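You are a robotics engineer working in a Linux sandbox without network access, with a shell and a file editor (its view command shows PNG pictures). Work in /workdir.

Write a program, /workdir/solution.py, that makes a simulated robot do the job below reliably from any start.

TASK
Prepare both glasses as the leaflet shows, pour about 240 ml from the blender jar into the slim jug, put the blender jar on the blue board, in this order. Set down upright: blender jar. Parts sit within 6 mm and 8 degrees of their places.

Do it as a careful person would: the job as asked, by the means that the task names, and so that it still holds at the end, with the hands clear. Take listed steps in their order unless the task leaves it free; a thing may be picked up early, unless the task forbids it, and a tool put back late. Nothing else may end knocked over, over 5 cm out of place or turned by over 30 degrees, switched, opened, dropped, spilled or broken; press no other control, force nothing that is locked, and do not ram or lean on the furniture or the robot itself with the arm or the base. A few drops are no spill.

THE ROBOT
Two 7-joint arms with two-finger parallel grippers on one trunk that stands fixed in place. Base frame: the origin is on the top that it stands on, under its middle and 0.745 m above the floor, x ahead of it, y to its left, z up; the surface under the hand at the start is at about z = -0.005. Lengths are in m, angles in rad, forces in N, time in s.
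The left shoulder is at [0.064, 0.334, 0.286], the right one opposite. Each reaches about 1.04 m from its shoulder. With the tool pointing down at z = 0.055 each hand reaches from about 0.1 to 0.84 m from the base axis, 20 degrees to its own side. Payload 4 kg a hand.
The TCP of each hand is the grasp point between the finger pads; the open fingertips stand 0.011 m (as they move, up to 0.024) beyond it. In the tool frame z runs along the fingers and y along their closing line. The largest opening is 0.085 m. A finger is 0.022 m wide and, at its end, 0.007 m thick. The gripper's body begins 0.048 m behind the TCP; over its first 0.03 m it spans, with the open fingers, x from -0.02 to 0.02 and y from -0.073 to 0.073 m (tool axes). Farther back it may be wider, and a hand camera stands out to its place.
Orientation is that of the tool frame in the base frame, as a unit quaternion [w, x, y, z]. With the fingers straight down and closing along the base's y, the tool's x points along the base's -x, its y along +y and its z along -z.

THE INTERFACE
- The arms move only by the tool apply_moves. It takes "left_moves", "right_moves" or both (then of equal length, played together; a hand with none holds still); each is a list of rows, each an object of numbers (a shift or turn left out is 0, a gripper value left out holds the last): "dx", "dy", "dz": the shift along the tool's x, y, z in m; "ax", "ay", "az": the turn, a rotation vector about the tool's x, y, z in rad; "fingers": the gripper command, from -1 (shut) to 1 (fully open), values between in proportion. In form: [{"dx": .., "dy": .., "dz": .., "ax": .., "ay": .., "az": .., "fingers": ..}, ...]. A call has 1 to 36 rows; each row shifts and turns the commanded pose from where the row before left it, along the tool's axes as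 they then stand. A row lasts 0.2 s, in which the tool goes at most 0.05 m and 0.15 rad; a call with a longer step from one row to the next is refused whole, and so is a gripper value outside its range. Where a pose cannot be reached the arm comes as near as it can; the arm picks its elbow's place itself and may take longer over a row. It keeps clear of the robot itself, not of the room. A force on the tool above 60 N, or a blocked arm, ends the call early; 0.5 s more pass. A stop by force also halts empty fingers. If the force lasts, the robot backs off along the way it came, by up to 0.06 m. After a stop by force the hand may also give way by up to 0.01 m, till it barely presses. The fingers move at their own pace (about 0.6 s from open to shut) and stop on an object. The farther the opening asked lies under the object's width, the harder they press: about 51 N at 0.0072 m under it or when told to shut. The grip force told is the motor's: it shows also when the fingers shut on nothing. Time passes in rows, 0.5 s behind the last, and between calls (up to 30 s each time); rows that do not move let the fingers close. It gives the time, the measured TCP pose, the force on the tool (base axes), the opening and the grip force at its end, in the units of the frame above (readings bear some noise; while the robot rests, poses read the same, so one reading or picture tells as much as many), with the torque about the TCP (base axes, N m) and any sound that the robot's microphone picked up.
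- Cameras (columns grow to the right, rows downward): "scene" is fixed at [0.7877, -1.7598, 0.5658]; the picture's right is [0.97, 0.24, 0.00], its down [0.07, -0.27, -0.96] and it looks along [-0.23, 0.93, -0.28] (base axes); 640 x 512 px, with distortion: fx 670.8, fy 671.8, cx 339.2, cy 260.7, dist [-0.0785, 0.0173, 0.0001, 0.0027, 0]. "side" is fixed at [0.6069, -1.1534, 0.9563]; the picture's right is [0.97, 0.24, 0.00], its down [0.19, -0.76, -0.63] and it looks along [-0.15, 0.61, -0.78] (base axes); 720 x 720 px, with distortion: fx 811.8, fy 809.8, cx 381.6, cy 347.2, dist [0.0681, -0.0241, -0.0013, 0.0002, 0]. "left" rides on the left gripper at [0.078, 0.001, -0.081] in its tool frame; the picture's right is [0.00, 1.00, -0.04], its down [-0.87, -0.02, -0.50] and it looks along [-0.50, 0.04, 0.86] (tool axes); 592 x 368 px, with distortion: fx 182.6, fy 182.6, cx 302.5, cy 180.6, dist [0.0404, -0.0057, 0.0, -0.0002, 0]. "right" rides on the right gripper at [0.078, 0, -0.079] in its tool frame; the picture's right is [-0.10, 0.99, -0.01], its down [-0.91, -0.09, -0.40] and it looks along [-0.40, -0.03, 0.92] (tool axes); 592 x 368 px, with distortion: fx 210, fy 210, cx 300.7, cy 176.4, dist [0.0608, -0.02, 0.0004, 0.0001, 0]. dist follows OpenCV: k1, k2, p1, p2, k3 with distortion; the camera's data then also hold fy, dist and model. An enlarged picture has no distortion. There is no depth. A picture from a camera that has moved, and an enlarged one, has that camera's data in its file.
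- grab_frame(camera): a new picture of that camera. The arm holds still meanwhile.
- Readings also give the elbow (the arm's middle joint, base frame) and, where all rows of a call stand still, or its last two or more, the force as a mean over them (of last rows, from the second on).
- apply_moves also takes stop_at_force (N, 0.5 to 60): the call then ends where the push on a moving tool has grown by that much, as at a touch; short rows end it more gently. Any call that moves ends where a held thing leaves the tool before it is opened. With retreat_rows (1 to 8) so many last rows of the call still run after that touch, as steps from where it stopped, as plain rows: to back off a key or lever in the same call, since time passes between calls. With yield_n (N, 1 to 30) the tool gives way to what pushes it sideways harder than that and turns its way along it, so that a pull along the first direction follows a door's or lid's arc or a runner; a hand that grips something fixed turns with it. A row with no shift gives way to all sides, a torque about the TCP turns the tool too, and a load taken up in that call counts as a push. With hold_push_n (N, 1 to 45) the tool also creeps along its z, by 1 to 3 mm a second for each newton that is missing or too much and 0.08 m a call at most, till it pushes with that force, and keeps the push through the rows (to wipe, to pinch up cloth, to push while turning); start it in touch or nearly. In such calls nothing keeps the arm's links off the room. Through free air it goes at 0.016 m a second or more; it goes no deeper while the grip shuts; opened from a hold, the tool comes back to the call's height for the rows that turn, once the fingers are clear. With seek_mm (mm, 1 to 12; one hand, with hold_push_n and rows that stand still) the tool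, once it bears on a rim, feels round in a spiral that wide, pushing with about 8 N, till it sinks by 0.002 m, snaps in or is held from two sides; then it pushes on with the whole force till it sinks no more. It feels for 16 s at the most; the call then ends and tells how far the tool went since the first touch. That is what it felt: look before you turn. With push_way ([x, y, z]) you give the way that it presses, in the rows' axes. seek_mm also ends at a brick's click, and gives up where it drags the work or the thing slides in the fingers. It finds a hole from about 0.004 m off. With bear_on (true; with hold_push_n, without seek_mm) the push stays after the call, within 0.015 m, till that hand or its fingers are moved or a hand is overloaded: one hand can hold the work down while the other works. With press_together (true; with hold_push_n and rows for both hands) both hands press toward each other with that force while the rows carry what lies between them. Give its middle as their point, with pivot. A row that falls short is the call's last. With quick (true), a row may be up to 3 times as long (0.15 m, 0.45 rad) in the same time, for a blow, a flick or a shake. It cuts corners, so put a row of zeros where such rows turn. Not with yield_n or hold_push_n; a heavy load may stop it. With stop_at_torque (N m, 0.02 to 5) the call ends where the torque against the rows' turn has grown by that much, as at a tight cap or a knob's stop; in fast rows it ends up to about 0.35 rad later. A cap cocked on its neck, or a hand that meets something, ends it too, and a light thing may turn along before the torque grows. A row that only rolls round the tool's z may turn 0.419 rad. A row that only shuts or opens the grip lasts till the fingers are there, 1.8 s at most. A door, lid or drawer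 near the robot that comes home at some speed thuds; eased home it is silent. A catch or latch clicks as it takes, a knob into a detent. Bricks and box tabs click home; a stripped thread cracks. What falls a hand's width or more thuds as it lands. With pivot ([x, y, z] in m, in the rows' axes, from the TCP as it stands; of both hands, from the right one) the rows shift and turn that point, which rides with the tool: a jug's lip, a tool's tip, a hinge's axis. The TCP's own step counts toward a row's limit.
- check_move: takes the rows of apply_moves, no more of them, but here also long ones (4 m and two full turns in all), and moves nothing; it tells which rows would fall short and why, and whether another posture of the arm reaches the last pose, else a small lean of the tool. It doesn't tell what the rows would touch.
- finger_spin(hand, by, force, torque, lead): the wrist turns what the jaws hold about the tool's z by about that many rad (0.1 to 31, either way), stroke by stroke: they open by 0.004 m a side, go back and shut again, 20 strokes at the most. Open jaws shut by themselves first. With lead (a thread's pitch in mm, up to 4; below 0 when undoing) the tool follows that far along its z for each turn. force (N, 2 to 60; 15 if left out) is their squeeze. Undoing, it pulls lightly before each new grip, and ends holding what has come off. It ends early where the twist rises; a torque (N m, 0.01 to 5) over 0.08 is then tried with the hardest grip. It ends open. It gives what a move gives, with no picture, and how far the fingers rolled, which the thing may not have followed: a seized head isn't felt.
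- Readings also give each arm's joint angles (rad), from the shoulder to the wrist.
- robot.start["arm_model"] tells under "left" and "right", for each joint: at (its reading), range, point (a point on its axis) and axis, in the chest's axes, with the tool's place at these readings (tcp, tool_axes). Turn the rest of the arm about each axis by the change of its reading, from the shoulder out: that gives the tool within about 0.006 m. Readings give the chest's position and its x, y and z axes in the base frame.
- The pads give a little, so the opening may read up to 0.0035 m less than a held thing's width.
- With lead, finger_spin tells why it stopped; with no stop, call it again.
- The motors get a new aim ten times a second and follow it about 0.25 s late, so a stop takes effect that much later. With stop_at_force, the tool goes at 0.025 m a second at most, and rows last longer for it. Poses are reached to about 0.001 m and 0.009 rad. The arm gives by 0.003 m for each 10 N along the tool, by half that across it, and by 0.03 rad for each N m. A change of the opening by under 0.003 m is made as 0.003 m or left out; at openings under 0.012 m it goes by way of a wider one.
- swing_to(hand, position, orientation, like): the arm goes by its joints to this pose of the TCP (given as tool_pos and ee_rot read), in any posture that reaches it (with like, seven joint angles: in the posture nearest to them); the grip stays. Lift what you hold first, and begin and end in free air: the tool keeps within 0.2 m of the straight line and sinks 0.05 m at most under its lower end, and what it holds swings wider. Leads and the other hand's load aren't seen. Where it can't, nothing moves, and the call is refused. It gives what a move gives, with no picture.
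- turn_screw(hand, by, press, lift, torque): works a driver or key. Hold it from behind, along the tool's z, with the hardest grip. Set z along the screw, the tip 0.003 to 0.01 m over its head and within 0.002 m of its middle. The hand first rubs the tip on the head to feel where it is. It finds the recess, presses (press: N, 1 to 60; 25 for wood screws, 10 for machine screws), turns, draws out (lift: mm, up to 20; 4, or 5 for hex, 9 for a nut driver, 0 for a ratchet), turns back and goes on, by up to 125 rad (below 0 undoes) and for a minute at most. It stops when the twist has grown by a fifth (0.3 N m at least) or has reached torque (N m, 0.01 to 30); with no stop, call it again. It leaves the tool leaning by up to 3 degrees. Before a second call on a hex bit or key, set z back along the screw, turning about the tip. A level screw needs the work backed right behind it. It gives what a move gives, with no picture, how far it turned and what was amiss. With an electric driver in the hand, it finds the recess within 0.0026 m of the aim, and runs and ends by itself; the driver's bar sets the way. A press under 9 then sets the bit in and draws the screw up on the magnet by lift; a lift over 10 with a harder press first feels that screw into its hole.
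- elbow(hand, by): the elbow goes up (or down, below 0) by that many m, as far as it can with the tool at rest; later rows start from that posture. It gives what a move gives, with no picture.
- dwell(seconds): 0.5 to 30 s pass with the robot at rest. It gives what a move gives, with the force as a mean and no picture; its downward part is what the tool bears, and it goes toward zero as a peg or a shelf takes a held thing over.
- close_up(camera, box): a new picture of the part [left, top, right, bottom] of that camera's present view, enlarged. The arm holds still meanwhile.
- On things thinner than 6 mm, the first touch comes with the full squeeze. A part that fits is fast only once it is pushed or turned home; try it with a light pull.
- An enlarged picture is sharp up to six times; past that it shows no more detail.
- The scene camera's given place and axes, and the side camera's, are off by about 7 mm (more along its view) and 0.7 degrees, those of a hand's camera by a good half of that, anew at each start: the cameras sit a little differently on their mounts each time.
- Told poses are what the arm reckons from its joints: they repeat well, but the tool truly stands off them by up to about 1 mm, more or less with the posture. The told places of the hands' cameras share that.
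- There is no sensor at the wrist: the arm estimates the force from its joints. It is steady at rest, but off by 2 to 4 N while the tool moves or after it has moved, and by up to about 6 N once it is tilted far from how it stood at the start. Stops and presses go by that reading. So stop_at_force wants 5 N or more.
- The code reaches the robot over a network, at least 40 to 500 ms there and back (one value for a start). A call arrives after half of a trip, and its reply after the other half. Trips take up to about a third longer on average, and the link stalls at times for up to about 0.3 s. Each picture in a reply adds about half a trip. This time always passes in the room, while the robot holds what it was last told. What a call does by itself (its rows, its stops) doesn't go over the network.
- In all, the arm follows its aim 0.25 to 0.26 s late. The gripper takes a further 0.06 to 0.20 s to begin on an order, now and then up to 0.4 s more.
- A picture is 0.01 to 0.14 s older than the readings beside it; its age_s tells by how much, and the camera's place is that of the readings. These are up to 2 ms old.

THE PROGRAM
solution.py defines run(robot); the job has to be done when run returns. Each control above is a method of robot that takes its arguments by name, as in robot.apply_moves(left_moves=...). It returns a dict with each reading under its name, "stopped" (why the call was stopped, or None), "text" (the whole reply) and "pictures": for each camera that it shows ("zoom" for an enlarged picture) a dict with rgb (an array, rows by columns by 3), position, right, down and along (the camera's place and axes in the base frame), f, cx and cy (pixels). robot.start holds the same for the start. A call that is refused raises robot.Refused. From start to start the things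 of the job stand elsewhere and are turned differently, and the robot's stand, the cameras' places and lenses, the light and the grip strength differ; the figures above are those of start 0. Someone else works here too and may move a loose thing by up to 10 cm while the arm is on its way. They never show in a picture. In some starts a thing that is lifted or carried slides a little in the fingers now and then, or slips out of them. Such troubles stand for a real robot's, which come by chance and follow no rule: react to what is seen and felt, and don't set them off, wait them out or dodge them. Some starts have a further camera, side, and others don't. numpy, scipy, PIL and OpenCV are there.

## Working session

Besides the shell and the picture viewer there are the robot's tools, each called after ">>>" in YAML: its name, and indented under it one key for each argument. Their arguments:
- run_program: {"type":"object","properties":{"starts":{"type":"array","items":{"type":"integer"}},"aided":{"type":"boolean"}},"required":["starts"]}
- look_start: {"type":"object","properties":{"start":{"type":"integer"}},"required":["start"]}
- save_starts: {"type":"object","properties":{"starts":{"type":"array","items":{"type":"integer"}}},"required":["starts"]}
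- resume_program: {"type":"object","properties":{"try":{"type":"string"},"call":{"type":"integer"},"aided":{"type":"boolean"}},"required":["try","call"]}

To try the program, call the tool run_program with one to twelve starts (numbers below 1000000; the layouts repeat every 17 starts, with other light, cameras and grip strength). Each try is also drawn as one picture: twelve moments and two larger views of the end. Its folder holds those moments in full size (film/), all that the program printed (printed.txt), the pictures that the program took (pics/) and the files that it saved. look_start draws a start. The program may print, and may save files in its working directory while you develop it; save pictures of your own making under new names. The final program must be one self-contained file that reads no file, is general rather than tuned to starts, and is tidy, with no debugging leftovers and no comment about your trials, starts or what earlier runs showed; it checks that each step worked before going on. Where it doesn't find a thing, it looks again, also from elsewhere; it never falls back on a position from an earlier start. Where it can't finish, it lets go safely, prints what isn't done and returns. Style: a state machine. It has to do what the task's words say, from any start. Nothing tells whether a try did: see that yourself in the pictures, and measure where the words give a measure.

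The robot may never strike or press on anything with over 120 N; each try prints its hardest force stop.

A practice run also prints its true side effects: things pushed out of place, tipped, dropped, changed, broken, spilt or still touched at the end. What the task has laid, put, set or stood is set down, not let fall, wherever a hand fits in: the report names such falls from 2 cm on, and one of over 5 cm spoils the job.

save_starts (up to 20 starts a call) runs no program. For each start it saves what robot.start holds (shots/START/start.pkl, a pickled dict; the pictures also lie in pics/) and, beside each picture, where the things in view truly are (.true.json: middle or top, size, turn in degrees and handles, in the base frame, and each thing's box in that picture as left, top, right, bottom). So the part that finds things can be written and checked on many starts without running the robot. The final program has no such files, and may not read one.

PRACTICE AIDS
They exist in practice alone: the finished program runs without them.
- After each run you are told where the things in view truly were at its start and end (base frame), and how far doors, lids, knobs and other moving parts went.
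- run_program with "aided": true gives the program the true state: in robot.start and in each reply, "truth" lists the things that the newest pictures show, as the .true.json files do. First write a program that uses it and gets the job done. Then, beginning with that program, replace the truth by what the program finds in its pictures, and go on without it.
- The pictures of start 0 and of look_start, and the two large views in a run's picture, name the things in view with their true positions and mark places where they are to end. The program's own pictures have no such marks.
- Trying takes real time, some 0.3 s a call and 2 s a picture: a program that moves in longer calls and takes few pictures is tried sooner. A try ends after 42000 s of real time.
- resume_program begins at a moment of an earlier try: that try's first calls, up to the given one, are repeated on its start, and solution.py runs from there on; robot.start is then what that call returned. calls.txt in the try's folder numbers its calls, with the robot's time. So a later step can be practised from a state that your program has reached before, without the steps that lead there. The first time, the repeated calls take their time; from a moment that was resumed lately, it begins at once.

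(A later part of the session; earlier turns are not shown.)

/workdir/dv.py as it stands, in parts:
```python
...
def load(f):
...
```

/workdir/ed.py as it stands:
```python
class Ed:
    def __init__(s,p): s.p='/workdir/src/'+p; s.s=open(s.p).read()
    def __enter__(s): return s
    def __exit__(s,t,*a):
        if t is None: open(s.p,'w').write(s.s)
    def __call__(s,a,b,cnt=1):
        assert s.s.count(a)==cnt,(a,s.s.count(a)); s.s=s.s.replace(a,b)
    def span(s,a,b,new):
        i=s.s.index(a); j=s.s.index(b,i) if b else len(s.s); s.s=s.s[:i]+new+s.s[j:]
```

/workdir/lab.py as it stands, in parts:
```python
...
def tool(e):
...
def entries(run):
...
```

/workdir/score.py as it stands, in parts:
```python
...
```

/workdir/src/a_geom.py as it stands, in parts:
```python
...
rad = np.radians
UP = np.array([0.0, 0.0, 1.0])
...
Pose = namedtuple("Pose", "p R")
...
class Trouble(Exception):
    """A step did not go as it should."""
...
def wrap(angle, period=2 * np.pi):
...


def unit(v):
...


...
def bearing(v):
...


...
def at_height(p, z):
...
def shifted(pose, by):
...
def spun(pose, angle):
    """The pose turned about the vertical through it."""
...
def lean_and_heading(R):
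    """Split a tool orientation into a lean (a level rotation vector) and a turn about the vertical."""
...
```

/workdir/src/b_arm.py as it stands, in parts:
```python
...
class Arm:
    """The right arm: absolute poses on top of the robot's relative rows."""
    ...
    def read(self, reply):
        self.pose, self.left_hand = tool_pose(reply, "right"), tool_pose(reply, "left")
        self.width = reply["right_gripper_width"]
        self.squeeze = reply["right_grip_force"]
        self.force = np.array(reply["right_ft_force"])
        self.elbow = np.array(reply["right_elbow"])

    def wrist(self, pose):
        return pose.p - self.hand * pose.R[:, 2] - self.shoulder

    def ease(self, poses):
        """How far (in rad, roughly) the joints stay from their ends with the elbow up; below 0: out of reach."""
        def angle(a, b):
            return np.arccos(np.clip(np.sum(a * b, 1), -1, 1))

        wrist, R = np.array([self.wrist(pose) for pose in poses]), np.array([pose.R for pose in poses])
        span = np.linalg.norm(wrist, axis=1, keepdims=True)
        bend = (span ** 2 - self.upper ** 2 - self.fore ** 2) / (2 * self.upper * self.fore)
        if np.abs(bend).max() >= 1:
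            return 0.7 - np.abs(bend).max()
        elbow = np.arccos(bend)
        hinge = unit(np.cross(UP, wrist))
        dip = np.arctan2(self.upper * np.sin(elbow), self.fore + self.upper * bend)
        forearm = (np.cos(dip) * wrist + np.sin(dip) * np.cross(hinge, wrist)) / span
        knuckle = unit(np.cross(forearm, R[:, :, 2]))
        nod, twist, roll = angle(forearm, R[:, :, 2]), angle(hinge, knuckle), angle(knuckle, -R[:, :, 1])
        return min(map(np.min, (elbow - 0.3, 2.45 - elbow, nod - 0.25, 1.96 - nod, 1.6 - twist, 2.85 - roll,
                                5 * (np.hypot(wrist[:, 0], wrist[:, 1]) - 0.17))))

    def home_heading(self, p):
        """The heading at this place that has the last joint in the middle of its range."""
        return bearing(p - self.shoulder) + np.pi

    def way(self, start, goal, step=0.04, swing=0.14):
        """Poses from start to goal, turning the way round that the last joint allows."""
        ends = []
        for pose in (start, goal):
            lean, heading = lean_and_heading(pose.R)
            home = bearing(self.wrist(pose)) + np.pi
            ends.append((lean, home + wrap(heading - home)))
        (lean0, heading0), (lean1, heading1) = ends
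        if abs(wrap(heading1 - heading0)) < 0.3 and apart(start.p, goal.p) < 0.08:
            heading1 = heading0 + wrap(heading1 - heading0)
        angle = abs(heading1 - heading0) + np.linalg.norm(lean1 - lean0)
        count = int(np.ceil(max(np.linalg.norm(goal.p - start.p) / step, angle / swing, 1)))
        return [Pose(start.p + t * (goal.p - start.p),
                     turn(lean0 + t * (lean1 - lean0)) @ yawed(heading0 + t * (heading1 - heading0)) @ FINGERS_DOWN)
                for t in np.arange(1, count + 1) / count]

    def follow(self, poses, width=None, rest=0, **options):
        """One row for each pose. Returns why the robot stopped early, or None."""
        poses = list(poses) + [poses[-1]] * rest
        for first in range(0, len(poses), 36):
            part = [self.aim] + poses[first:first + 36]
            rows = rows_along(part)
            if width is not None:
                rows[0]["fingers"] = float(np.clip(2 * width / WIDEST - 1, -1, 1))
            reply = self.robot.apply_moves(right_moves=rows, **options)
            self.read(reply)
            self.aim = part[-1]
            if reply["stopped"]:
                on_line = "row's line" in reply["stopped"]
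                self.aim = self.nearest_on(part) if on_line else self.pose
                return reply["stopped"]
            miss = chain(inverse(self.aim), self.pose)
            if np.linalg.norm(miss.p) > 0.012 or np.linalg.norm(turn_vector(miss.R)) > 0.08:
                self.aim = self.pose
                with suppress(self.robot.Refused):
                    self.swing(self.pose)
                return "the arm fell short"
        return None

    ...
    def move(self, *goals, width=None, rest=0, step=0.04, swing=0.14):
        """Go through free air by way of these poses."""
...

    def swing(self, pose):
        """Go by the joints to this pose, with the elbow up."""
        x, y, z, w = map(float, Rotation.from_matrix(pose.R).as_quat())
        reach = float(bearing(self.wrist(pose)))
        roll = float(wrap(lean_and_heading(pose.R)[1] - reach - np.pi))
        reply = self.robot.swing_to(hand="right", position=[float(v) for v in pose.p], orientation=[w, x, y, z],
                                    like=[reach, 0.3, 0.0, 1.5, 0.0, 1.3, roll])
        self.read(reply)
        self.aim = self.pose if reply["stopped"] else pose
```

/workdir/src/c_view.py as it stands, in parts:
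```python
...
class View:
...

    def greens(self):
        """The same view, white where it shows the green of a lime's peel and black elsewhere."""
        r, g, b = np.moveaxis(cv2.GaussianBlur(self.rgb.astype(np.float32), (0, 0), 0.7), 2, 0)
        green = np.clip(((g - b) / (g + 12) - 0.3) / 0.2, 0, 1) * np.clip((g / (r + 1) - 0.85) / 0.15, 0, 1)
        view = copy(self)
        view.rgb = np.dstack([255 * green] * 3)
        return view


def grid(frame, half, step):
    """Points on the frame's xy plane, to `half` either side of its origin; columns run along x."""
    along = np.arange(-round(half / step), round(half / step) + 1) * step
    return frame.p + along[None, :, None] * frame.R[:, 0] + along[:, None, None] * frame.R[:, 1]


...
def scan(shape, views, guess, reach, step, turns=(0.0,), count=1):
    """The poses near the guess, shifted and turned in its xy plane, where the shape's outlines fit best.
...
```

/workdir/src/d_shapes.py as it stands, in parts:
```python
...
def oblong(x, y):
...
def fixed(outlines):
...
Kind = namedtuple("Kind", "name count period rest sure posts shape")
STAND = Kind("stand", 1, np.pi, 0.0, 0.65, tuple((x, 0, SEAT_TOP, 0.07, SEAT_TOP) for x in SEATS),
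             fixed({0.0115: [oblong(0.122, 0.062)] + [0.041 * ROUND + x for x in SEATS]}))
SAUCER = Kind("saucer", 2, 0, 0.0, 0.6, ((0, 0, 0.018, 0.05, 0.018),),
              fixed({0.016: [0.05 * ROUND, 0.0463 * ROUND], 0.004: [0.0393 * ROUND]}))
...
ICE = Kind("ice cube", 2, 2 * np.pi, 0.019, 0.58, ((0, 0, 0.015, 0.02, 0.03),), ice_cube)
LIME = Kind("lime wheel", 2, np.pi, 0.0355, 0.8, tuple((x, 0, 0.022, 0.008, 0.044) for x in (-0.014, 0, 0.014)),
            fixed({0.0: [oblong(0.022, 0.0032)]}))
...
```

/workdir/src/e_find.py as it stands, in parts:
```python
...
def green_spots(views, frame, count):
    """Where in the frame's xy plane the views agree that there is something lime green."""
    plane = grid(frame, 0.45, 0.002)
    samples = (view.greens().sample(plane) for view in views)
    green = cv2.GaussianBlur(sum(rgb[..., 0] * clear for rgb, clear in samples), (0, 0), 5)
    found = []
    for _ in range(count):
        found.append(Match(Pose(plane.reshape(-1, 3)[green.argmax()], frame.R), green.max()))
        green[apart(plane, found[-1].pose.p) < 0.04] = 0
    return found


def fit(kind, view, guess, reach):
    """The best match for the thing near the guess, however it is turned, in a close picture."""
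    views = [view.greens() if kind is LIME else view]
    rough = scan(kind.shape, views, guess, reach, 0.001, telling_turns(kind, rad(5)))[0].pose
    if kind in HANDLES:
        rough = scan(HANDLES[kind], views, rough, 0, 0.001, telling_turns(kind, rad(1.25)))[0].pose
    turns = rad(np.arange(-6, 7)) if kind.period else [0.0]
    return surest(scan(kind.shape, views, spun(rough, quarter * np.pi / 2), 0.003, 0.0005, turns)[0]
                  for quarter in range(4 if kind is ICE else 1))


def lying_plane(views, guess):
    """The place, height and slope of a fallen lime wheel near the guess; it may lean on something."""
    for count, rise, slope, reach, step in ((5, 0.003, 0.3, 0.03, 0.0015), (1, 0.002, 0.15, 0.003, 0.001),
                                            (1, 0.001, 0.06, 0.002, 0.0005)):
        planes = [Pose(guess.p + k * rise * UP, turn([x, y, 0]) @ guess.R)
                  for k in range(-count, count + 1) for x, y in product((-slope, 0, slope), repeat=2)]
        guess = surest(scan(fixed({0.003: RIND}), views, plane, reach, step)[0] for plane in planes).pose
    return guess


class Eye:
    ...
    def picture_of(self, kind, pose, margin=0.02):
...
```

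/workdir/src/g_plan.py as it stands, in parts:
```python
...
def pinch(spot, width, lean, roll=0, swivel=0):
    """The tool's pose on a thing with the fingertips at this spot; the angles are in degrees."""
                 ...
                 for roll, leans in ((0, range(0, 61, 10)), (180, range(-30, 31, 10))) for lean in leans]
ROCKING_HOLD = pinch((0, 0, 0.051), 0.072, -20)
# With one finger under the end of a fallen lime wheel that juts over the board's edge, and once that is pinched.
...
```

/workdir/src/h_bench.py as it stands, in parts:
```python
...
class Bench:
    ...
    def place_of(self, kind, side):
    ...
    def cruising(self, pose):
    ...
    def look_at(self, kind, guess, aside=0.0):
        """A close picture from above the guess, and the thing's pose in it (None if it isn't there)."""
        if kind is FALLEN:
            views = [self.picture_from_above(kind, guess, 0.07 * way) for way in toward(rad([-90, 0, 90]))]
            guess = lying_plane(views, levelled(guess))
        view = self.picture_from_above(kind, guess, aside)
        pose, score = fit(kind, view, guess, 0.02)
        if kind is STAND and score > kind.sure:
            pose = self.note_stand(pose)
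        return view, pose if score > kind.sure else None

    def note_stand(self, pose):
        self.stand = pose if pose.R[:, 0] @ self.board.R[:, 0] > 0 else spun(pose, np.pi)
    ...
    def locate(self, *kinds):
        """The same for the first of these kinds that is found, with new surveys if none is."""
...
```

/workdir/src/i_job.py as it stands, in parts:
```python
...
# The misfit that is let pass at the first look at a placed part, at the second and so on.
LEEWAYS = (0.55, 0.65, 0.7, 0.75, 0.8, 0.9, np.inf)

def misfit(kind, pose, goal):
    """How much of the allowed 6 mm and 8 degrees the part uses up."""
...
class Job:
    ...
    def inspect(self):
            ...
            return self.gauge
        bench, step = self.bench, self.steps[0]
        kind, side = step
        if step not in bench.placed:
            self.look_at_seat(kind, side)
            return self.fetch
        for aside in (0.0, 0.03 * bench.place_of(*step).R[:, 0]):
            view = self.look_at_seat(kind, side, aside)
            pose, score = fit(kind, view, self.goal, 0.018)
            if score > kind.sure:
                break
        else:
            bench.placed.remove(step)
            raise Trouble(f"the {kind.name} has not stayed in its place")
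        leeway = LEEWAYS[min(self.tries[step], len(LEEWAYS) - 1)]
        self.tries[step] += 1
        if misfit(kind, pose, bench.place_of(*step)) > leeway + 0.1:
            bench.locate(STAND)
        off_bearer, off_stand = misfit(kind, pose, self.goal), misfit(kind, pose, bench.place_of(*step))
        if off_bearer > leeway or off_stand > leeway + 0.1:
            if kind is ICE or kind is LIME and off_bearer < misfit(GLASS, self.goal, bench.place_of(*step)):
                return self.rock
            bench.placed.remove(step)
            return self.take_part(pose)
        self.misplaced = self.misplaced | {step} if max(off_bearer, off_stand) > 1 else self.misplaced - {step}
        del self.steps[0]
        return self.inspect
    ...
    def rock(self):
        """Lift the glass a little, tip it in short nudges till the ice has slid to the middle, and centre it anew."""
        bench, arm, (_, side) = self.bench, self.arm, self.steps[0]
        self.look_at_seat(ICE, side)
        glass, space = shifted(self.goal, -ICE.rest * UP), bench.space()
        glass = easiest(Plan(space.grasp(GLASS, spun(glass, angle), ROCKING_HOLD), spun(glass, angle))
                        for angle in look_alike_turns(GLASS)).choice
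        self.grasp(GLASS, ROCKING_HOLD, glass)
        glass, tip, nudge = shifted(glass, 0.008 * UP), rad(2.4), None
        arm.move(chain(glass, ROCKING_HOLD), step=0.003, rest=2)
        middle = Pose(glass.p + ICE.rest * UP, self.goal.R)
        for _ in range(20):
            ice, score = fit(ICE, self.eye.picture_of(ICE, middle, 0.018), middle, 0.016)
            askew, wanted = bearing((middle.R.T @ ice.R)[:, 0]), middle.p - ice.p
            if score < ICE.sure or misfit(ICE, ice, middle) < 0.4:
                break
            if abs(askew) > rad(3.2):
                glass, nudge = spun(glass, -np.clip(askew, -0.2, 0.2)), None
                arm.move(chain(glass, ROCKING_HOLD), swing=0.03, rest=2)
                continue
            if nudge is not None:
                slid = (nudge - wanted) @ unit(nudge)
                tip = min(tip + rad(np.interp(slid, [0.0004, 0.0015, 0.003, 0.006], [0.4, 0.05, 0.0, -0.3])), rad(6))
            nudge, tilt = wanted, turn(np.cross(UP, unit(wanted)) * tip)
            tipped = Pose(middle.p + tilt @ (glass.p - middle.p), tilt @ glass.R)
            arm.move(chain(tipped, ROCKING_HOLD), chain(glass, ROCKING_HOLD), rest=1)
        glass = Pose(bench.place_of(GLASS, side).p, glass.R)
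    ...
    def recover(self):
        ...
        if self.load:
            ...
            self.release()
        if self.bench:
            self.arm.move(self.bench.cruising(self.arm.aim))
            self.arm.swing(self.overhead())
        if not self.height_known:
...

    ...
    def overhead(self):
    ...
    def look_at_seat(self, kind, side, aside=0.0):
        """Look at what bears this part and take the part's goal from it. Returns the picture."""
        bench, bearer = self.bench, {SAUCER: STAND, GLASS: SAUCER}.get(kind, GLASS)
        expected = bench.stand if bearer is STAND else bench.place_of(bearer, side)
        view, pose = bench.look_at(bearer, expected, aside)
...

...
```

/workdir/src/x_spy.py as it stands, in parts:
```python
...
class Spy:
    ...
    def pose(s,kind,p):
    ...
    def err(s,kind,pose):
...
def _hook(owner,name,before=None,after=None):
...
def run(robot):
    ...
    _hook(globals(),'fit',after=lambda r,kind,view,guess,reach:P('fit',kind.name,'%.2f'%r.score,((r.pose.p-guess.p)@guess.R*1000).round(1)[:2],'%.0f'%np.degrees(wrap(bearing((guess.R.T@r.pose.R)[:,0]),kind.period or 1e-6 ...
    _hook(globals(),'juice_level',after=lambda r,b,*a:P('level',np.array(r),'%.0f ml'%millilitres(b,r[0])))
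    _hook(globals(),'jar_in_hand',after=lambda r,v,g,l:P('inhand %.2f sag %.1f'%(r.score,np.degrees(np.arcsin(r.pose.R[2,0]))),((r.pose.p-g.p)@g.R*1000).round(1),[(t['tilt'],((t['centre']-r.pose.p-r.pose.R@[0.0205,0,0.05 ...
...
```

```bash
cd /workdir && cat > tmp/e1.py <<'EOF'
from ed import Ed
with Ed('g_plan.py') as e:
    e("ROCKING_HOLD = pinch((0, 0, 0.051), 0.072, -20)", """# On a glass, with the camera looking down into it.
ROCKING_HOLD = pinch((0, 0, 0.051), 0.072, 20)""")
with Ed('c_view.py') as e:
    e.span("    def greens(self):", "\n\ndef grid", '''    def showing(self, tone):
        """The same view in greys, which `tone` makes of its red, green and blue."""
        view = copy(self)
        view.rgb = np.dstack([tone(*cv2.split(cv2.GaussianBlur(self.rgb.astype(np.float32), (0, 0), 0.7)))] * 3)
        return view


def lime_green(r, g, b):
    return 255 * np.clip(((g - b) / (g + 12) - 0.3) / 0.2, 0, 1) * np.clip((g / (r + 1) - 0.85) / 0.15, 0, 1)


def warmth(r, _, b):
    """Sets brown off against blue, in light and shade alike."""
    return 150 + 25 * np.log((r + 8) / (b + 8))
''')
with Ed('d_shapes.py') as e:
    e("""SAUCER = Kind(""", """STAND_EDGE = fixed({0.009: [oblong(0.125, 0.0625)]})
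SAUCER = Kind(""")
with Ed('e_find.py') as e:
    e("view.greens().sample", "view.showing(lime_green).sample")
    e("view.greens() if", "view.showing(lime_green) if")
    e("def lying_plane(", '''def track(shape, view, guess, reach):
    """The best match for the shape near the guess, turned but a little."""
    rough = scan(shape, [view], guess, reach, 0.001, rad(np.arange(-14, 15, 2)))[0].pose
    return scan(shape, [view], rough, 0.003, 0.0005, rad(np.arange(-6, 6.1, 0.5)))[0]


def lying_plane(''')
with Ed('h_bench.py') as e:
    e("""            pose = self.note_stand(pose)
        return view, pose if score > kind.sure else None
""", """            pose = self.measure_stand(view, pose)
        return view, pose if score > kind.sure else None

    def measure_stand(self, view, guess):
        return self.note_stand(track(STAND_EDGE, view.showing(warmth), guess, 0.025).pose)
""")
with Ed('i_job.py') as e:
    e("LEEWAYS = (0.55, 0.65, 0.7, 0.75, 0.8, 0.9, np.inf)", "LEEWAYS = (0.55, 0.62, 0.66, 0.7, 0.74, 0.8, 0.88, np.inf)")
    e("""        if misfit(kind, pose, bench.place_of(*step)) > leeway + 0.1:
            bench.locate(STAND)
""", "")
    e("pose, score = fit(kind, view, self.goal, 0.018)", "pose, score = fit(kind, view, self.goal, 0.075 if kind is LIME else 0.018)")
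    e.span("        expected = bench.stand if bearer is STAND", "        return view\n\n    def take_part", '''        view, pose = bench.look_at(bearer, bench.stand if bearer is STAND else bench.place_of(bearer, side), aside)
        if pose is None:
            if bearer is not STAND:
                self.steps.insert(0, (bearer, side))
            raise Trouble(f"the {bearer.name} is not where it was")
        self.goal = bench.place_of(kind, side)
        if bearer is not STAND:
            # The stand is measured from the same place, so that the errors of the camera's place cancel.
            bench.measure_stand(self.eye.picture_of(STAND, bench.stand), bench.stand)
            self.goal = shifted(bench.place_of(kind, side), pose.p - bench.place_of(bearer, side).p)
''')
    e("""        self.look_at_seat(ICE, side)
        glass, space""", """        view = self.look_at_seat(ICE, side)
        ice = fit(ICE, view, self.goal, 0.018).pose
        glass, space""")
    e("ice, score = fit(ICE, self.eye.picture_of(ICE, middle, 0.018), middle, 0.016)",
      "ice, score = track(ICE.shape, self.eye.picture_of(ICE, middle, 0.018), Pose(middle.p, ice.R), 0.014)")
    e("""                glass, nudge = spun(glass, -np.clip(askew, -0.2, 0.2)), None
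""", """                back = -np.clip(askew, -0.2, 0.2)
                glass, ice, nudge = spun(glass, back), spun(ice, back), None
""")
with Ed('x_spy.py') as e:
    e("    _hook(globals(),'juice_level'", """    _hook(globals(),'track',after=lambda r,sh,view,guess,reach:P('track',(k:=STAND if sh is STAND_EDGE else ICE).name,'%.2f'%r.score,((r.pose.p-guess.p)@guess.R*1000).round(1)[:2],'%.1f'%np.degrees(bearing((guess.R.T@r.pose.R)[:,0])),spy.err(k,r.pose)))
    _hook(globals(),'juice_level'""")
EOF
PYTHONPATH=. python tmp/e1.py && ./build.sh src/x_spy.py
```

```text
(no output)
```

>>> run_program:
  starts: [216,213,215]
  aided: true

```text
start 216: the program ran to its end; ended at 916 s after 344 calls; force stops 0; side effects: none; picture: runs/047_start216/film.png
truly, at the start (base frame, m): teak glass stand middle [0.466, -0.558, 0.017], turned -54.0 degrees; steel glass saucer middle [0.329, -0.613, 0.018], turned -71.0 degrees; juice glass middle [0.387, -0.371, 0.048], turned -174.0 degrees; big ice cube middle [0.382, -0.752, 0.028], turned 15.0 degrees; lime wheel middle [0.25, -0.375, 0.043], turned -139.0 degrees; steel glass saucer middle [0.217, -0.498, 0.018], turned 100.0 degrees; juice glass middle [0.557, -0.769, 0.048], turned 60.0 degrees; big ice cube middle [0.408, -0.683, 0.028], turned -49.0 degrees; lime wheel middle [0.294, -0.337, 0.043], turned -139.0 degrees; blender jar middle [0.67, -0.687, 0.065], turned -109.0 degrees; slim jug middle [0.599, -0.53, 0.077], turned 179.0 degrees; blue board middle [0.45, -0.586, 0.003], turned -49.0 degrees; small steel cup middle [0.272, -0.356, 0.028], turned -49.0 degrees; basket middle [0.438, 0.057, 0.012], turned 131.0 degrees; napkin middle [0.279, -0.082, 0.012], its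 own corners [[0.294, -0.135, -0.003], [0.204, -0.089, 0.02], [0.222, -0.091, 0.011], [0.372, -0.088, -0.003]], 29% lying open
truly, at the end (base frame, m): teak glass stand middle [0.466, -0.559, 0.017], turned -54.0 degrees; steel glass saucer middle [0.503, -0.609, 0.03], turned -60.0 degrees; juice glass middle [0.43, -0.508, 0.064], turned 152.0 degrees; big ice cube middle [0.503, -0.61, 0.044], turned -54.0 degrees; lime wheel middle [0.424, -0.474, 0.099], turned 96.0 degrees; steel glass saucer middle [0.429, -0.509, 0.03], turned 66.0 degrees; juice glass middle [0.503, -0.609, 0.064], turned 101.0 degrees; big ice cube middle [0.431, -0.51, 0.044], turned -54.0 degrees; lime wheel middle [0.533, -0.625, 0.099], turned 156.0 degrees; blender jar middle [0.619, -0.704, 0.065], turned -140.0 degrees; slim jug middle [0.599, -0.53, 0.077], turned 179.0 degrees; blue board middle [0.45, -0.586, 0.003], turned -49.0 degrees; oval ice dish middle [0.392, -0.717, 0.015], turned 73.0 degrees; small steel cup middle [0.272, -0.356, 0.028], turned -49.0 degrees; juice leaflet middle [0.675, -0.333, 0.129], turned -40.0 degrees; coffee filter leaflet middle [0.251, 0.404, 0.129], turned -49.0 degrees
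truly, parts that move: yellow sweet box right front ear turns from 90 (shut) to 0 (open) degrees: -0 at the start, -0 to -0 on the way, -0 at the end; yellow sweet box inner wall turns from 90 (shut) to 0 (open) degrees: 0 at the start, 0 to 0 on the way, 0 at the end

start 213: the program ran to its end; ended at 662 s after 257 calls; force stops 0; side effects: none; picture: runs/047_start213/film.png
truly, at the start (base frame, m): teak glass stand middle [0.488, -0.59, 0.013], turned -48.0 degrees; steel glass saucer middle [0.327, -0.635, 0.014], turned 25.0 degrees; juice glass middle [0.404, -0.382, 0.044], turned -14.0 degrees; big ice cube middle [0.453, -0.716, 0.024], turned 11.0 degrees; lime wheel middle [0.268, -0.398, 0.041], turned -138.0 degrees; steel glass saucer middle [0.264, -0.502, 0.014], turned 71.0 degrees; juice glass middle [0.561, -0.807, 0.044], turned 117.0 degrees; big ice cube middle [0.402, -0.709, 0.024], turned -16.0 degrees; lime wheel middle [0.31, -0.359, 0.041], turned -138.0 degrees; blender jar middle [0.699, -0.675, 0.062], turned -95.0 degrees; slim jug middle [0.623, -0.546, 0.073], turned 164.0 degrees; blue board middle [0.473, -0.603, -0.001], turned -48.0 degrees; basket middle [0.423, 0.053, 0.008], turned 134.0 degrees; napkin middle [0.272, -0.094, 0.008], its own corners [[0.289, -0.146, -0.007], [0.196, -0.105, 0.016], [0.215, -0.106, 0.007], [0.365, -0.095, -0.007]], 29% lying open; small steel cup middle [0.289, -0.378, 0.025], turned -48.0 degrees
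truly, at the end (base frame, m): teak glass stand middle [0.487, -0.59, 0.013], turned -48.0 degrees; steel glass saucer middle [0.529, -0.636, 0.026], turned -6.0 degrees; juice glass middle [0.446, -0.543, 0.06], turned -44.0 degrees; big ice cube middle [0.527, -0.638, 0.04], turned -46.0 degrees; lime wheel middle [0.439, -0.509, 0.095], turned 102.0 degrees; steel glass saucer middle [0.446, -0.544, 0.026], turned 56.0 degrees; juice glass middle [0.529, -0.636, 0.06], turned -168.0 degrees; big ice cube middle [0.446, -0.544, 0.04], turned -48.0 degrees; lime wheel middle [0.562, -0.646, 0.095], turned -18.0 degrees; blender jar middle [0.624, -0.724, 0.062], turned -160.0 degrees; slim jug middle [0.623, -0.546, 0.073], turned 164.0 degrees; blue board middle [0.473, -0.603, -0.001], turned -48.0 degrees; oval ice dish middle [0.427, -0.721, 0.011], turned 158.0 degrees; small steel cup middle [0.289, -0.378, 0.025], turned -48.0 degrees; juice leaflet middle [0.672, -0.339, 0.126], turned -49.0 degrees; coffee filter leaflet middle [0.218, 0.389, 0.126], turned -46.0 degrees
truly, parts that move: yellow sweet box right front ear turns from 90 (shut) to 0 (open) degrees: -0 at the start, -0 to -0 on the way, -0 at the end; yellow sweet box inner wall turns from 90 (shut) to 0 (open) degrees: 0 at the start, 0 to 0 on the way, 0 at the end

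start 215: the program ran to its end; ended at 692 s after 259 calls; force stops 0; side effects: none; picture: runs/047_start215/film.png
truly, at the start (base frame, m): teak glass stand middle [0.491, -0.535, 0.02], turned -48.0 degrees; steel glass saucer middle [0.324, -0.579, 0.021], turned -15.0 degrees; juice glass middle [0.402, -0.359, 0.051], turned -160.0 degrees; big ice cube middle [0.402, -0.668, 0.031], turned 18.0 degrees; lime wheel middle [0.259, -0.342, 0.049], turned -135.0 degrees; steel glass saucer middle [0.234, -0.445, 0.021], turned 14.0 degrees; juice glass middle [0.57, -0.726, 0.051], turned -75.0 degrees; big ice cube middle [0.453, -0.693, 0.031], turned 46.0 degrees; lime wheel middle [0.304, -0.298, 0.049], turned -135.0 degrees; blender jar middle [0.708, -0.606, 0.068], turned -71.0 degrees; slim jug middle [0.619, -0.488, 0.08], turned 119.0 degrees; blue board middle [0.475, -0.537, 0.006], turned -45.0 degrees; napkin middle [0.289, -0.065, 0.015], its own corners [[0.307, -0.117, 0.0], [0.214, -0.077, 0.023], [0.232, -0.078, 0.014], [0.382, -0.065, 0.0]], 29% lying open; basket middle [0.438, 0.084, 0.015], turned 135.0 degrees; juice leaflet middle [0.685, -0.261, 0.132], turned -33.0 degrees
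truly, at the end (base frame, m): teak glass stand middle [0.491, -0.535, 0.02], turned -48.0 degrees; steel glass saucer middle [0.533, -0.581, 0.033], turned -17.0 degrees; juice glass middle [0.449, -0.49, 0.067], turned 168.0 degrees; big ice cube middle [0.45, -0.491, 0.047], turned -48.0 degrees; lime wheel middle [0.443, -0.455, 0.102], turned 102.0 degrees; steel glass saucer middle [0.45, -0.49, 0.033], turned -94.0 degrees; juice glass middle [0.533, -0.582, 0.067], turned -47.0 degrees; big ice cube middle [0.534, -0.582, 0.047], turned -48.0 degrees; lime wheel middle [0.566, -0.593, 0.102], turned 163.0 degrees; blender jar middle [0.653, -0.64, 0.068], turned -139.0 degrees; slim jug middle [0.619, -0.488, 0.08], turned 119.0 degrees; blue board middle [0.475, -0.537, 0.006], turned -45.0 degrees; oval ice dish middle [0.429, -0.681, 0.018], turned -26.0 degrees; small steel cup middle [0.281, -0.32, 0.033], turned -45.0 degrees; juice leaflet middle [0.685, -0.261, 0.132], turned -33.0 degrees; napkin middle [0.289, -0.065, 0.015], its own corners [[0.307, -0.117, 0.0], [0.214, -0.077, 0.023], [0.232, -0.078, 0.014], [0.382, -0.065, 0.0]], 29% lying open
truly, parts that move: yellow sweet box right front ear turns from 90 (shut) to 0 (open) degrees: -0 at the start, -0 to -0 on the way, -0 at the end; yellow sweet box inner wall turns from 90 (shut) to 0 (open) degrees: 0 at the start, 0 to 0 on the way, 0 at the end
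```

```bash
cd /workdir && python score.py runs/047_* | cut -c1-200 | head -40; grep -h "track\|^ROCK" runs/047_start216/printed.txt | cut -c1-100
```

```text
== 047_start213 sau 0.5/0/0 gla 1.2/0/0 ice 2.4/2/0 lim 1.1/0/0 [(jug,0,0.073),(jar,0,0.062)] rocks 0 places 8 FIN 257 661.5 
     inspect: the arm fell short
     Done; the jug holds about 243 ml.
== 047_start215 sau 1.2/0/0 gla 1.3/0/0 ice 2.1/0/0 lim 1.3/1/0 [(jug,0,0.08),(jar,0,0.068)] rocks 1 places 8 FIN 259 692.1 
     Done; the jug holds about 246 ml.
== 047_start216 sau 0.5/0/0 gla 1.1/0/0 ice 1.9/0/0 lim 2.1/0/0 [(jug,0,0.077),(jar,0,0.065)] rocks 2 places 9 FIN 344 915.4 
     Done; the jug holds about 238 ml.
   22 track stand 1.13 [ 0.3 -0.1] 0.1 true[-1.6  3.3  1.1] y0 t0
   27 track stand 1.12 [ 0.2 -0.2] 0.1 true[-1.6  3.4  1.1] y0 t0
   29 track stand 1.13 [ 0.1 -0. ] 0.1 true[-1.6  3.4  1.1] y0 t0
   42 track stand 1.14 [0.9 0. ] 0.0 true[-1.1  2.4  1.1] y0 t0
   44 track stand 1.14 [0.8 0. ] -0.0 true[-1.3  2.3  1.1] y0 t0
   57 track stand 1.14 [0.4 0.1] -0.0 true[-1.5  2.2  1.1] y0 t0
   60 track stand 1.36 [-0.4  0.7] 0.0 true[-1.1  1.5  1.1] y0 t0
   74 track stand 1.36 [ 0.3 -0.2] 0.0 true[-1.4  1.7  1.1] y0 t0
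   79 track stand 1.26 [ 1.8 -0.3] -0.0 true[-3.2  2.   1.1] y0 t0
   93 track stand 1.30 [0.2 0.1] -0.0 true[-3.3  1.9  1.1] y0 t0
   96 track stand 1.32 [-1.8  0.3] -0.0 true[-1.6  1.6  1.1] y0 t0
   113 track stand 1.28 [-0.7 -0.2] -0.0 true[-0.9  1.8  1.1] y0 t0
   118 track stand 1.30 [2.5 0.1] -0.0 true[-3.4  1.7  1.1] y0 t0
   137 track stand 1.28 [ 0.1 -0.1] -0.0 true[-3.5  1.8  1.1] y0 t0
ROCK 137 t363 ice cube1
   140 track stand 1.29 [-0.1 -0. ] -0.0 true[-3.4  1.8  1.1] y0 t0
   146 track ice cube 0.82 [1.7 1.1] -0.5 true[-2.   1.5  0.1] y2 t0
   153 track stand 1.28 [-0.1  0.1] -0.0 true[-3.2  1.7  1.1] y0 t0
   156 track stand 1.33 [-1.7  0.3] -0.0 true[-1.6  1.4  1.1] y0 t0
   173 track stand 1.23 [-0.6 -0.8] -0.0 true[-0.9  2.2  1.1] y0 t0
   178 track stand 1.27 [2.5 0.4] -0.0 true[-3.5  1.8  1.1] y0 t0
   196 track stand 1.25 [ 0.4 -0.1] -0.0 true[-3.9  1.9  1.1] y0 t0
   201 track stand 1.21 [-3.  0.] 0.0 true[-0.8  1.8  1.1] y0 t0
   206 track stand 1.22 [ 2.6 -0. ] -0.0 true[-3.4  1.9  1.1] y0 t0
   209 track stand 1.28 [-2.   0.6] 0.0 true[-1.4  1.3  1.1] y0 t0
   212 track stand 1.19 [ 1.9 -0.6] -0.0 true[-3.3  1.9  1.1] y0 t0
ROCK 212 t547 ice cube1
   215 track stand 1.24 [0.2 0.1] -0.0 true[-3.5  1.8  1.1] y0 t0
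   221 track ice cube 0.74 [3.6 0.3] -1.2 true[-3.2  2.   0.1] y2 t0
   223 track ice cube 0.73 [ 3.4 -0.2] -0.3 true[-3.9  3.1  0.1] y2 t0
   225 track ice cube 0.78 [3.  0.6] -0.1 true[-3.5  2.3  0.1] y2 t0
   227 track ice cube 0.75 [1.8 0.1] -0.7 true[-3.7  2.5  0.1] y3 t0
   234 track stand 1.24 [ 0.1 -0.1] -0.0 true[-3.7  1.9  1.1] y0 t0
   247 track stand 1.22 [-0.3 -0. ] -0.0 true[-3.4  1.9  1.1] y0 t0
   250 track stand 1.25 [ 0.1 -0. ] -0.0 true[-3.5  1.9  1.1] y0 t0
```

```bash
cd /workdir && grep -n -B8 -A4 "fell short" runs/047_start213/printed.txt | cut -c1-140; grep -c "fell short" runs/0[2-4]*/printed.txt | grep -v ":0"; python - <<'EOF'
import pickle,numpy as np
L=pickle.load(open('/workdir/runs/047_start213/log.pkl','rb'))
k=[i for i,e in enumerate(L) if e['tag']=='recover'][0]
for e in L[k-4:k+1]: print(e['n'],e['tag'],e['pos'],e['joints'])
EOF
```

```text
27-FETCH 44 t115 saucer1
28-   46 fit saucer 1.96 [-0.6  0.5] -0 true[ 0.5 -0.4  0. ] y0 t0
29-   46 strain 0.64
30-   48 fit saucer 1.05 [-0.2  1. ] 0 true[ 0.6 -0.5  0. ] y0 t0
31-   50 grasp b37 s-90 f0 w 0.0043 64.7 F [ 0.  -0.5  1.8] true[1.  0.4 0.1] y-0 t0 j3 0.4
32-PLACE 50 t132 saucer1
33-   52 carry b37 s-90 f0 w 0.0043 65.2 F [ 0.7  0.4 -0.6] true[ 1.9 -0.3 -0.8] y0 t1 j3 0.4
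34-   53 lower b37 s-90 f0 w 0.0043 65.2 F [-0.3  1.3  4.6] true[ 2.3 -0.4 -0.5] y0 t0 j3 0.3
35:inspect: the arm fell short
36-RECOVER 57 t165 saucer1
37-   75 survey stand:0 blender jar:0 ice dish:1 glass:1 glass:2 slim jug:2 lime wheel:6 lime wheel:8 ice cube:3 ice cube:13 saucer:1 saucer
38-   77 fit stand 1.01 [-1.1  0.2] 0 true[1. 0. 0.] y-0 t0
39-   77 track stand 1.28 [ 1.5 -0.1] -0.1 true[-0.5  0.1  0. ] y-0 t0
runs/024_start6/printed.txt:1
runs/043_start204/printed.txt:2
runs/047_start213/printed.txt:1
42 inspect [0.4922, -0.5395, 0.1934] [-0.108, 0.459, 0.187, 1.721, 0.326, 0.901, -1.518]
44 inspect [0.4921, -0.5395, 0.1935] [-0.106, 0.463, 0.187, 1.714, 0.328, 0.913, -1.517]
46 fetch [0.3672, -0.6033, 0.1945] [-0.218, 0.457, 0.384, 1.747, 0.195, 1.077, -1.957]
48 fetch [0.266, -0.6903, 0.0672] [-1.148, 0.862, 0.454, 1.712, -0.855, 1.293, -1.895]
61 recover [0.4212, -0.5425, 0.3062] [-0.634, 0.096, -0.206, 1.81, 0.173, 0.972, -0.522]
```

```bash
cd /workdir && sed -n 50,62p runs/047_start213/calls.txt; python - <<'EOF'
import numpy as np
np.set_printoptions(suppress=True,precision=1)
M=np.load('/workdir/runs/047_start213/miss.npy'); print(M[(M[:,0]>38)&(M[:,0]<70)])
EOF
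ls runs/047_start213 runs/047_start213/film
```

```text
50 131.6 s apply_moves
51 133.4 s apply_moves
52 137.1 s apply_moves
53 141.7 s apply_moves
54 142.8 s apply_moves
55 144.3 s apply_moves
56 147.9 s apply_moves
57 164.9 s swing_to
58 165.8 s apply_moves
59 175.6 s swing_to
60 177.5 s apply_moves
61 177.7 s grab_frame
62 182.5 s apply_moves
[[41.   0.2 -0.2 -0.6 -0.  -0.4  0.1]
 [43.  -0.2 -0.2 -0.5 -0.1  0.2  0. ]
 [45.  -0.2  0.4  0.5 -0.1  0.2 -0.2]
 [47.   0.   0.3 -0.7 -0.2 -0.2  0.1]
 [60.   0.3 -0.4 -0.6  0.1 -0.2  0. ]
 [62.  -0.1  0.1  0.6 -0.   0.1 -0. ]
 [64.  -0.7  0.3 -0.6 -0.2 -0.1 -0.1]
 [66.  -0.2  0.1  0.9  0.3 -0.  -0.2]
 [68.  -0.1  0.4  0.1 -0.2  0.2 -0.2]]
runs/047_start213:
calls.txt
film
film.png
log.pkl
miss.npy
pics
printed.txt
solution.py

runs/047_start213/film:
00_0s.png
01_26s.png
02_65s.png
03_96s.png
04_128s.png
05_176s.png
06_220s.png
07_280s.png
08_358s.png
09_449s.png
10_559s.png
11_662s.png
```

```bash
cd /workdir && cat > tmp/e1.py <<'EOF'
from ed import Ed
with Ed('b_arm.py') as e:
    e.span("    def ease(self, poses):", "    def home_heading", '''    def posture(self, poses):
        """The elbow's bend and the wrist's twist, nod and roll for these poses, with the elbow up."""
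        def dot(a, b):
            return np.clip(np.sum(a * b, 1), -1, 1)

        wrist, R = np.array([self.wrist(pose) for pose in poses]), np.array([pose.R for pose in poses])
        span = np.linalg.norm(wrist, axis=1, keepdims=True)
        bend = np.arccos(np.clip((span ** 2 - self.upper ** 2 - self.fore ** 2) / (2 * self.upper * self.fore), -1, 1))
        hinge = unit(np.cross(UP, wrist))
        dip = np.arctan2(self.upper * np.sin(bend), self.fore + self.upper * np.cos(bend))
        forearm = (np.cos(dip) * wrist + np.sin(dip) * np.cross(hinge, wrist)) / span
        knuckle = unit(np.cross(forearm, R[:, :, 2]))
        roll = np.arctan2(dot(knuckle, R[:, :, 0]), -dot(knuckle, R[:, :, 1]))
        return bend, np.arccos(dot(hinge, knuckle)), np.arccos(dot(forearm, R[:, :, 2])), roll

    def ease(self, poses):
        """How far (in rad, roughly) the joints stay from their ends; below 0: out of reach."""
        bend, twist, nod, roll = self.posture(poses)
        out = min(np.hypot(*self.wrist(pose)[:2]) for pose in poses)
        return min(map(np.min, (bend - 0.3, 2.45 - bend, nod - 0.25, 1.96 - nod, 1.6 - twist, 2.85 - np.abs(roll),
                                5 * (out - 0.17))))

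''')
    e("""            home = bearing(self.wrist(pose)) + np.pi
            ends.append((lean, home + wrap(heading - home)))
""", """            wound = bearing(self.wrist(pose)) + np.pi + self.roll(pose)
            ends.append((lean, wound + wrap(heading - wound)))
""")
    e("    def ease(self, poses):", """    def roll(self, pose):
        return float(self.posture([pose])[-1][0])

    def ease(self, poses):""")
    e("""        self.elbow = np.array(reply["right_elbow"])
""", """        self.elbow = np.array(reply["right_elbow"])
        self.joints = reply["right_joint angles"]
""")
    e("self.swing(self.pose)\n", "self.swing(self.pose, like=self.joints)\n")
    e.span("    def swing(self, pose):", "        self.read(reply)\n        self.aim = self.pose if", '''    def swing(self, pose, like=None):
        """Go by the joints to this pose: with the elbow up, or in the posture nearest to these joint angles."""
        x, y, z, w = map(float, Rotation.from_matrix(pose.R).as_quat())
        if like is None:
            like = bearing(self.wrist(pose)), 0.3, 0.0, 1.5, 0.0, 1.3, self.roll(pose)
        reply = self.robot.swing_to(hand="right", position=pose.p.tolist(), orientation=[w, x, y, z],
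                                    like=[float(angle) for angle in like])
''')
with Ed('i_job.py') as e:
    e("""            self.arm.move(self.bench.cruising(self.arm.aim))
""", """            with suppress(Trouble):
                self.arm.move(Pose(at_height(self.arm.aim.p, self.overhead().p[2]), self.arm.aim.R))
""")
EOF
PYTHONPATH=. python tmp/e1.py && cat > t47.py <<'EOF'
from lab import *
np.set_printoptions(suppress=True,precision=2,linewidth=200)
class R: start=pickle.load(open('shots/0/start.pkl','rb'))
arm=Arm(R); print(R.start['arm_model']['right']['range'])
D=[]
for run in sys.argv[1:]:
    for e in entries(run):
        t=tool(e); D.append([e['joints'][6],arm.roll(t),wrap(lean_and_heading(t.R)[1]-bearing(arm.wrist(t))-np.pi),e['joints'][2]])
D=np.array(D); print(len(D)); 
for k in (1,2): print(np.percentile(np.abs(D[:,0]-D[:,k]),[50,90,99,100]))
print(D[np.argsort(-np.abs(D[:,0]-D[:,1]))[:5]]); print(D[np.argsort(-np.abs(D[:,0]))[:8]]);print(D[np.argsort(-np.abs(D[:,2]))[:5]])
EOF
python t47.py runs/04[167]_*; grep -n "squeeze\|\.force" src/[a-w]_*.py
```

```text
[[-3.05433, 3.05433], [-2.19911, 2.19911], [-3.05433, 3.05433], [0.03491, 2.53073], [-3.05433, 3.05433], [-2.04204, 2.04204], [-3.05433, 3.05433]]
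1966
[0.11 0.3  1.05 5.65]
[0.16 0.45 0.76 5.65]
[[ 2.53 -3.12 -3.12  0.95]
 [ 2.53 -3.12 -3.12  0.95]
 [ 2.53 -3.12 -3.12  0.95]
 [ 2.53 -3.12 -3.12  0.95]
 [ 1.31  2.56  2.19 -1.59]]
[[-2.8  -2.8  -2.8  -0.01]
 [-2.8  -2.8  -2.8  -0.01]
 [-2.78 -2.66 -2.49 -0.27]
 [-2.74 -2.75 -2.75 -0.16]
 [-2.74 -2.75 -2.75 -0.16]
 [-2.74 -2.75 -2.75 -0.16]
 [-2.74 -2.75 -2.75 -0.16]
 [-2.69 -2.72 -2.72  0.46]]
[[ 2.53 -3.12 -3.12  0.95]
 [ 2.53 -3.12 -3.12  0.95]
 [ 2.53 -3.12 -3.12  0.95]
 [ 2.53 -3.12 -3.12  0.95]
 [ 2.51  2.89  2.89  0.53]]
src/b_arm.py:51:        self.squeeze = reply["right_grip_force"]
src/b_arm.py:52:        self.force = np.array(reply["right_ft_force"])
src/g_plan.py:30:    # Only along its cut does a lime wheel bear a squeeze on its edges.
```

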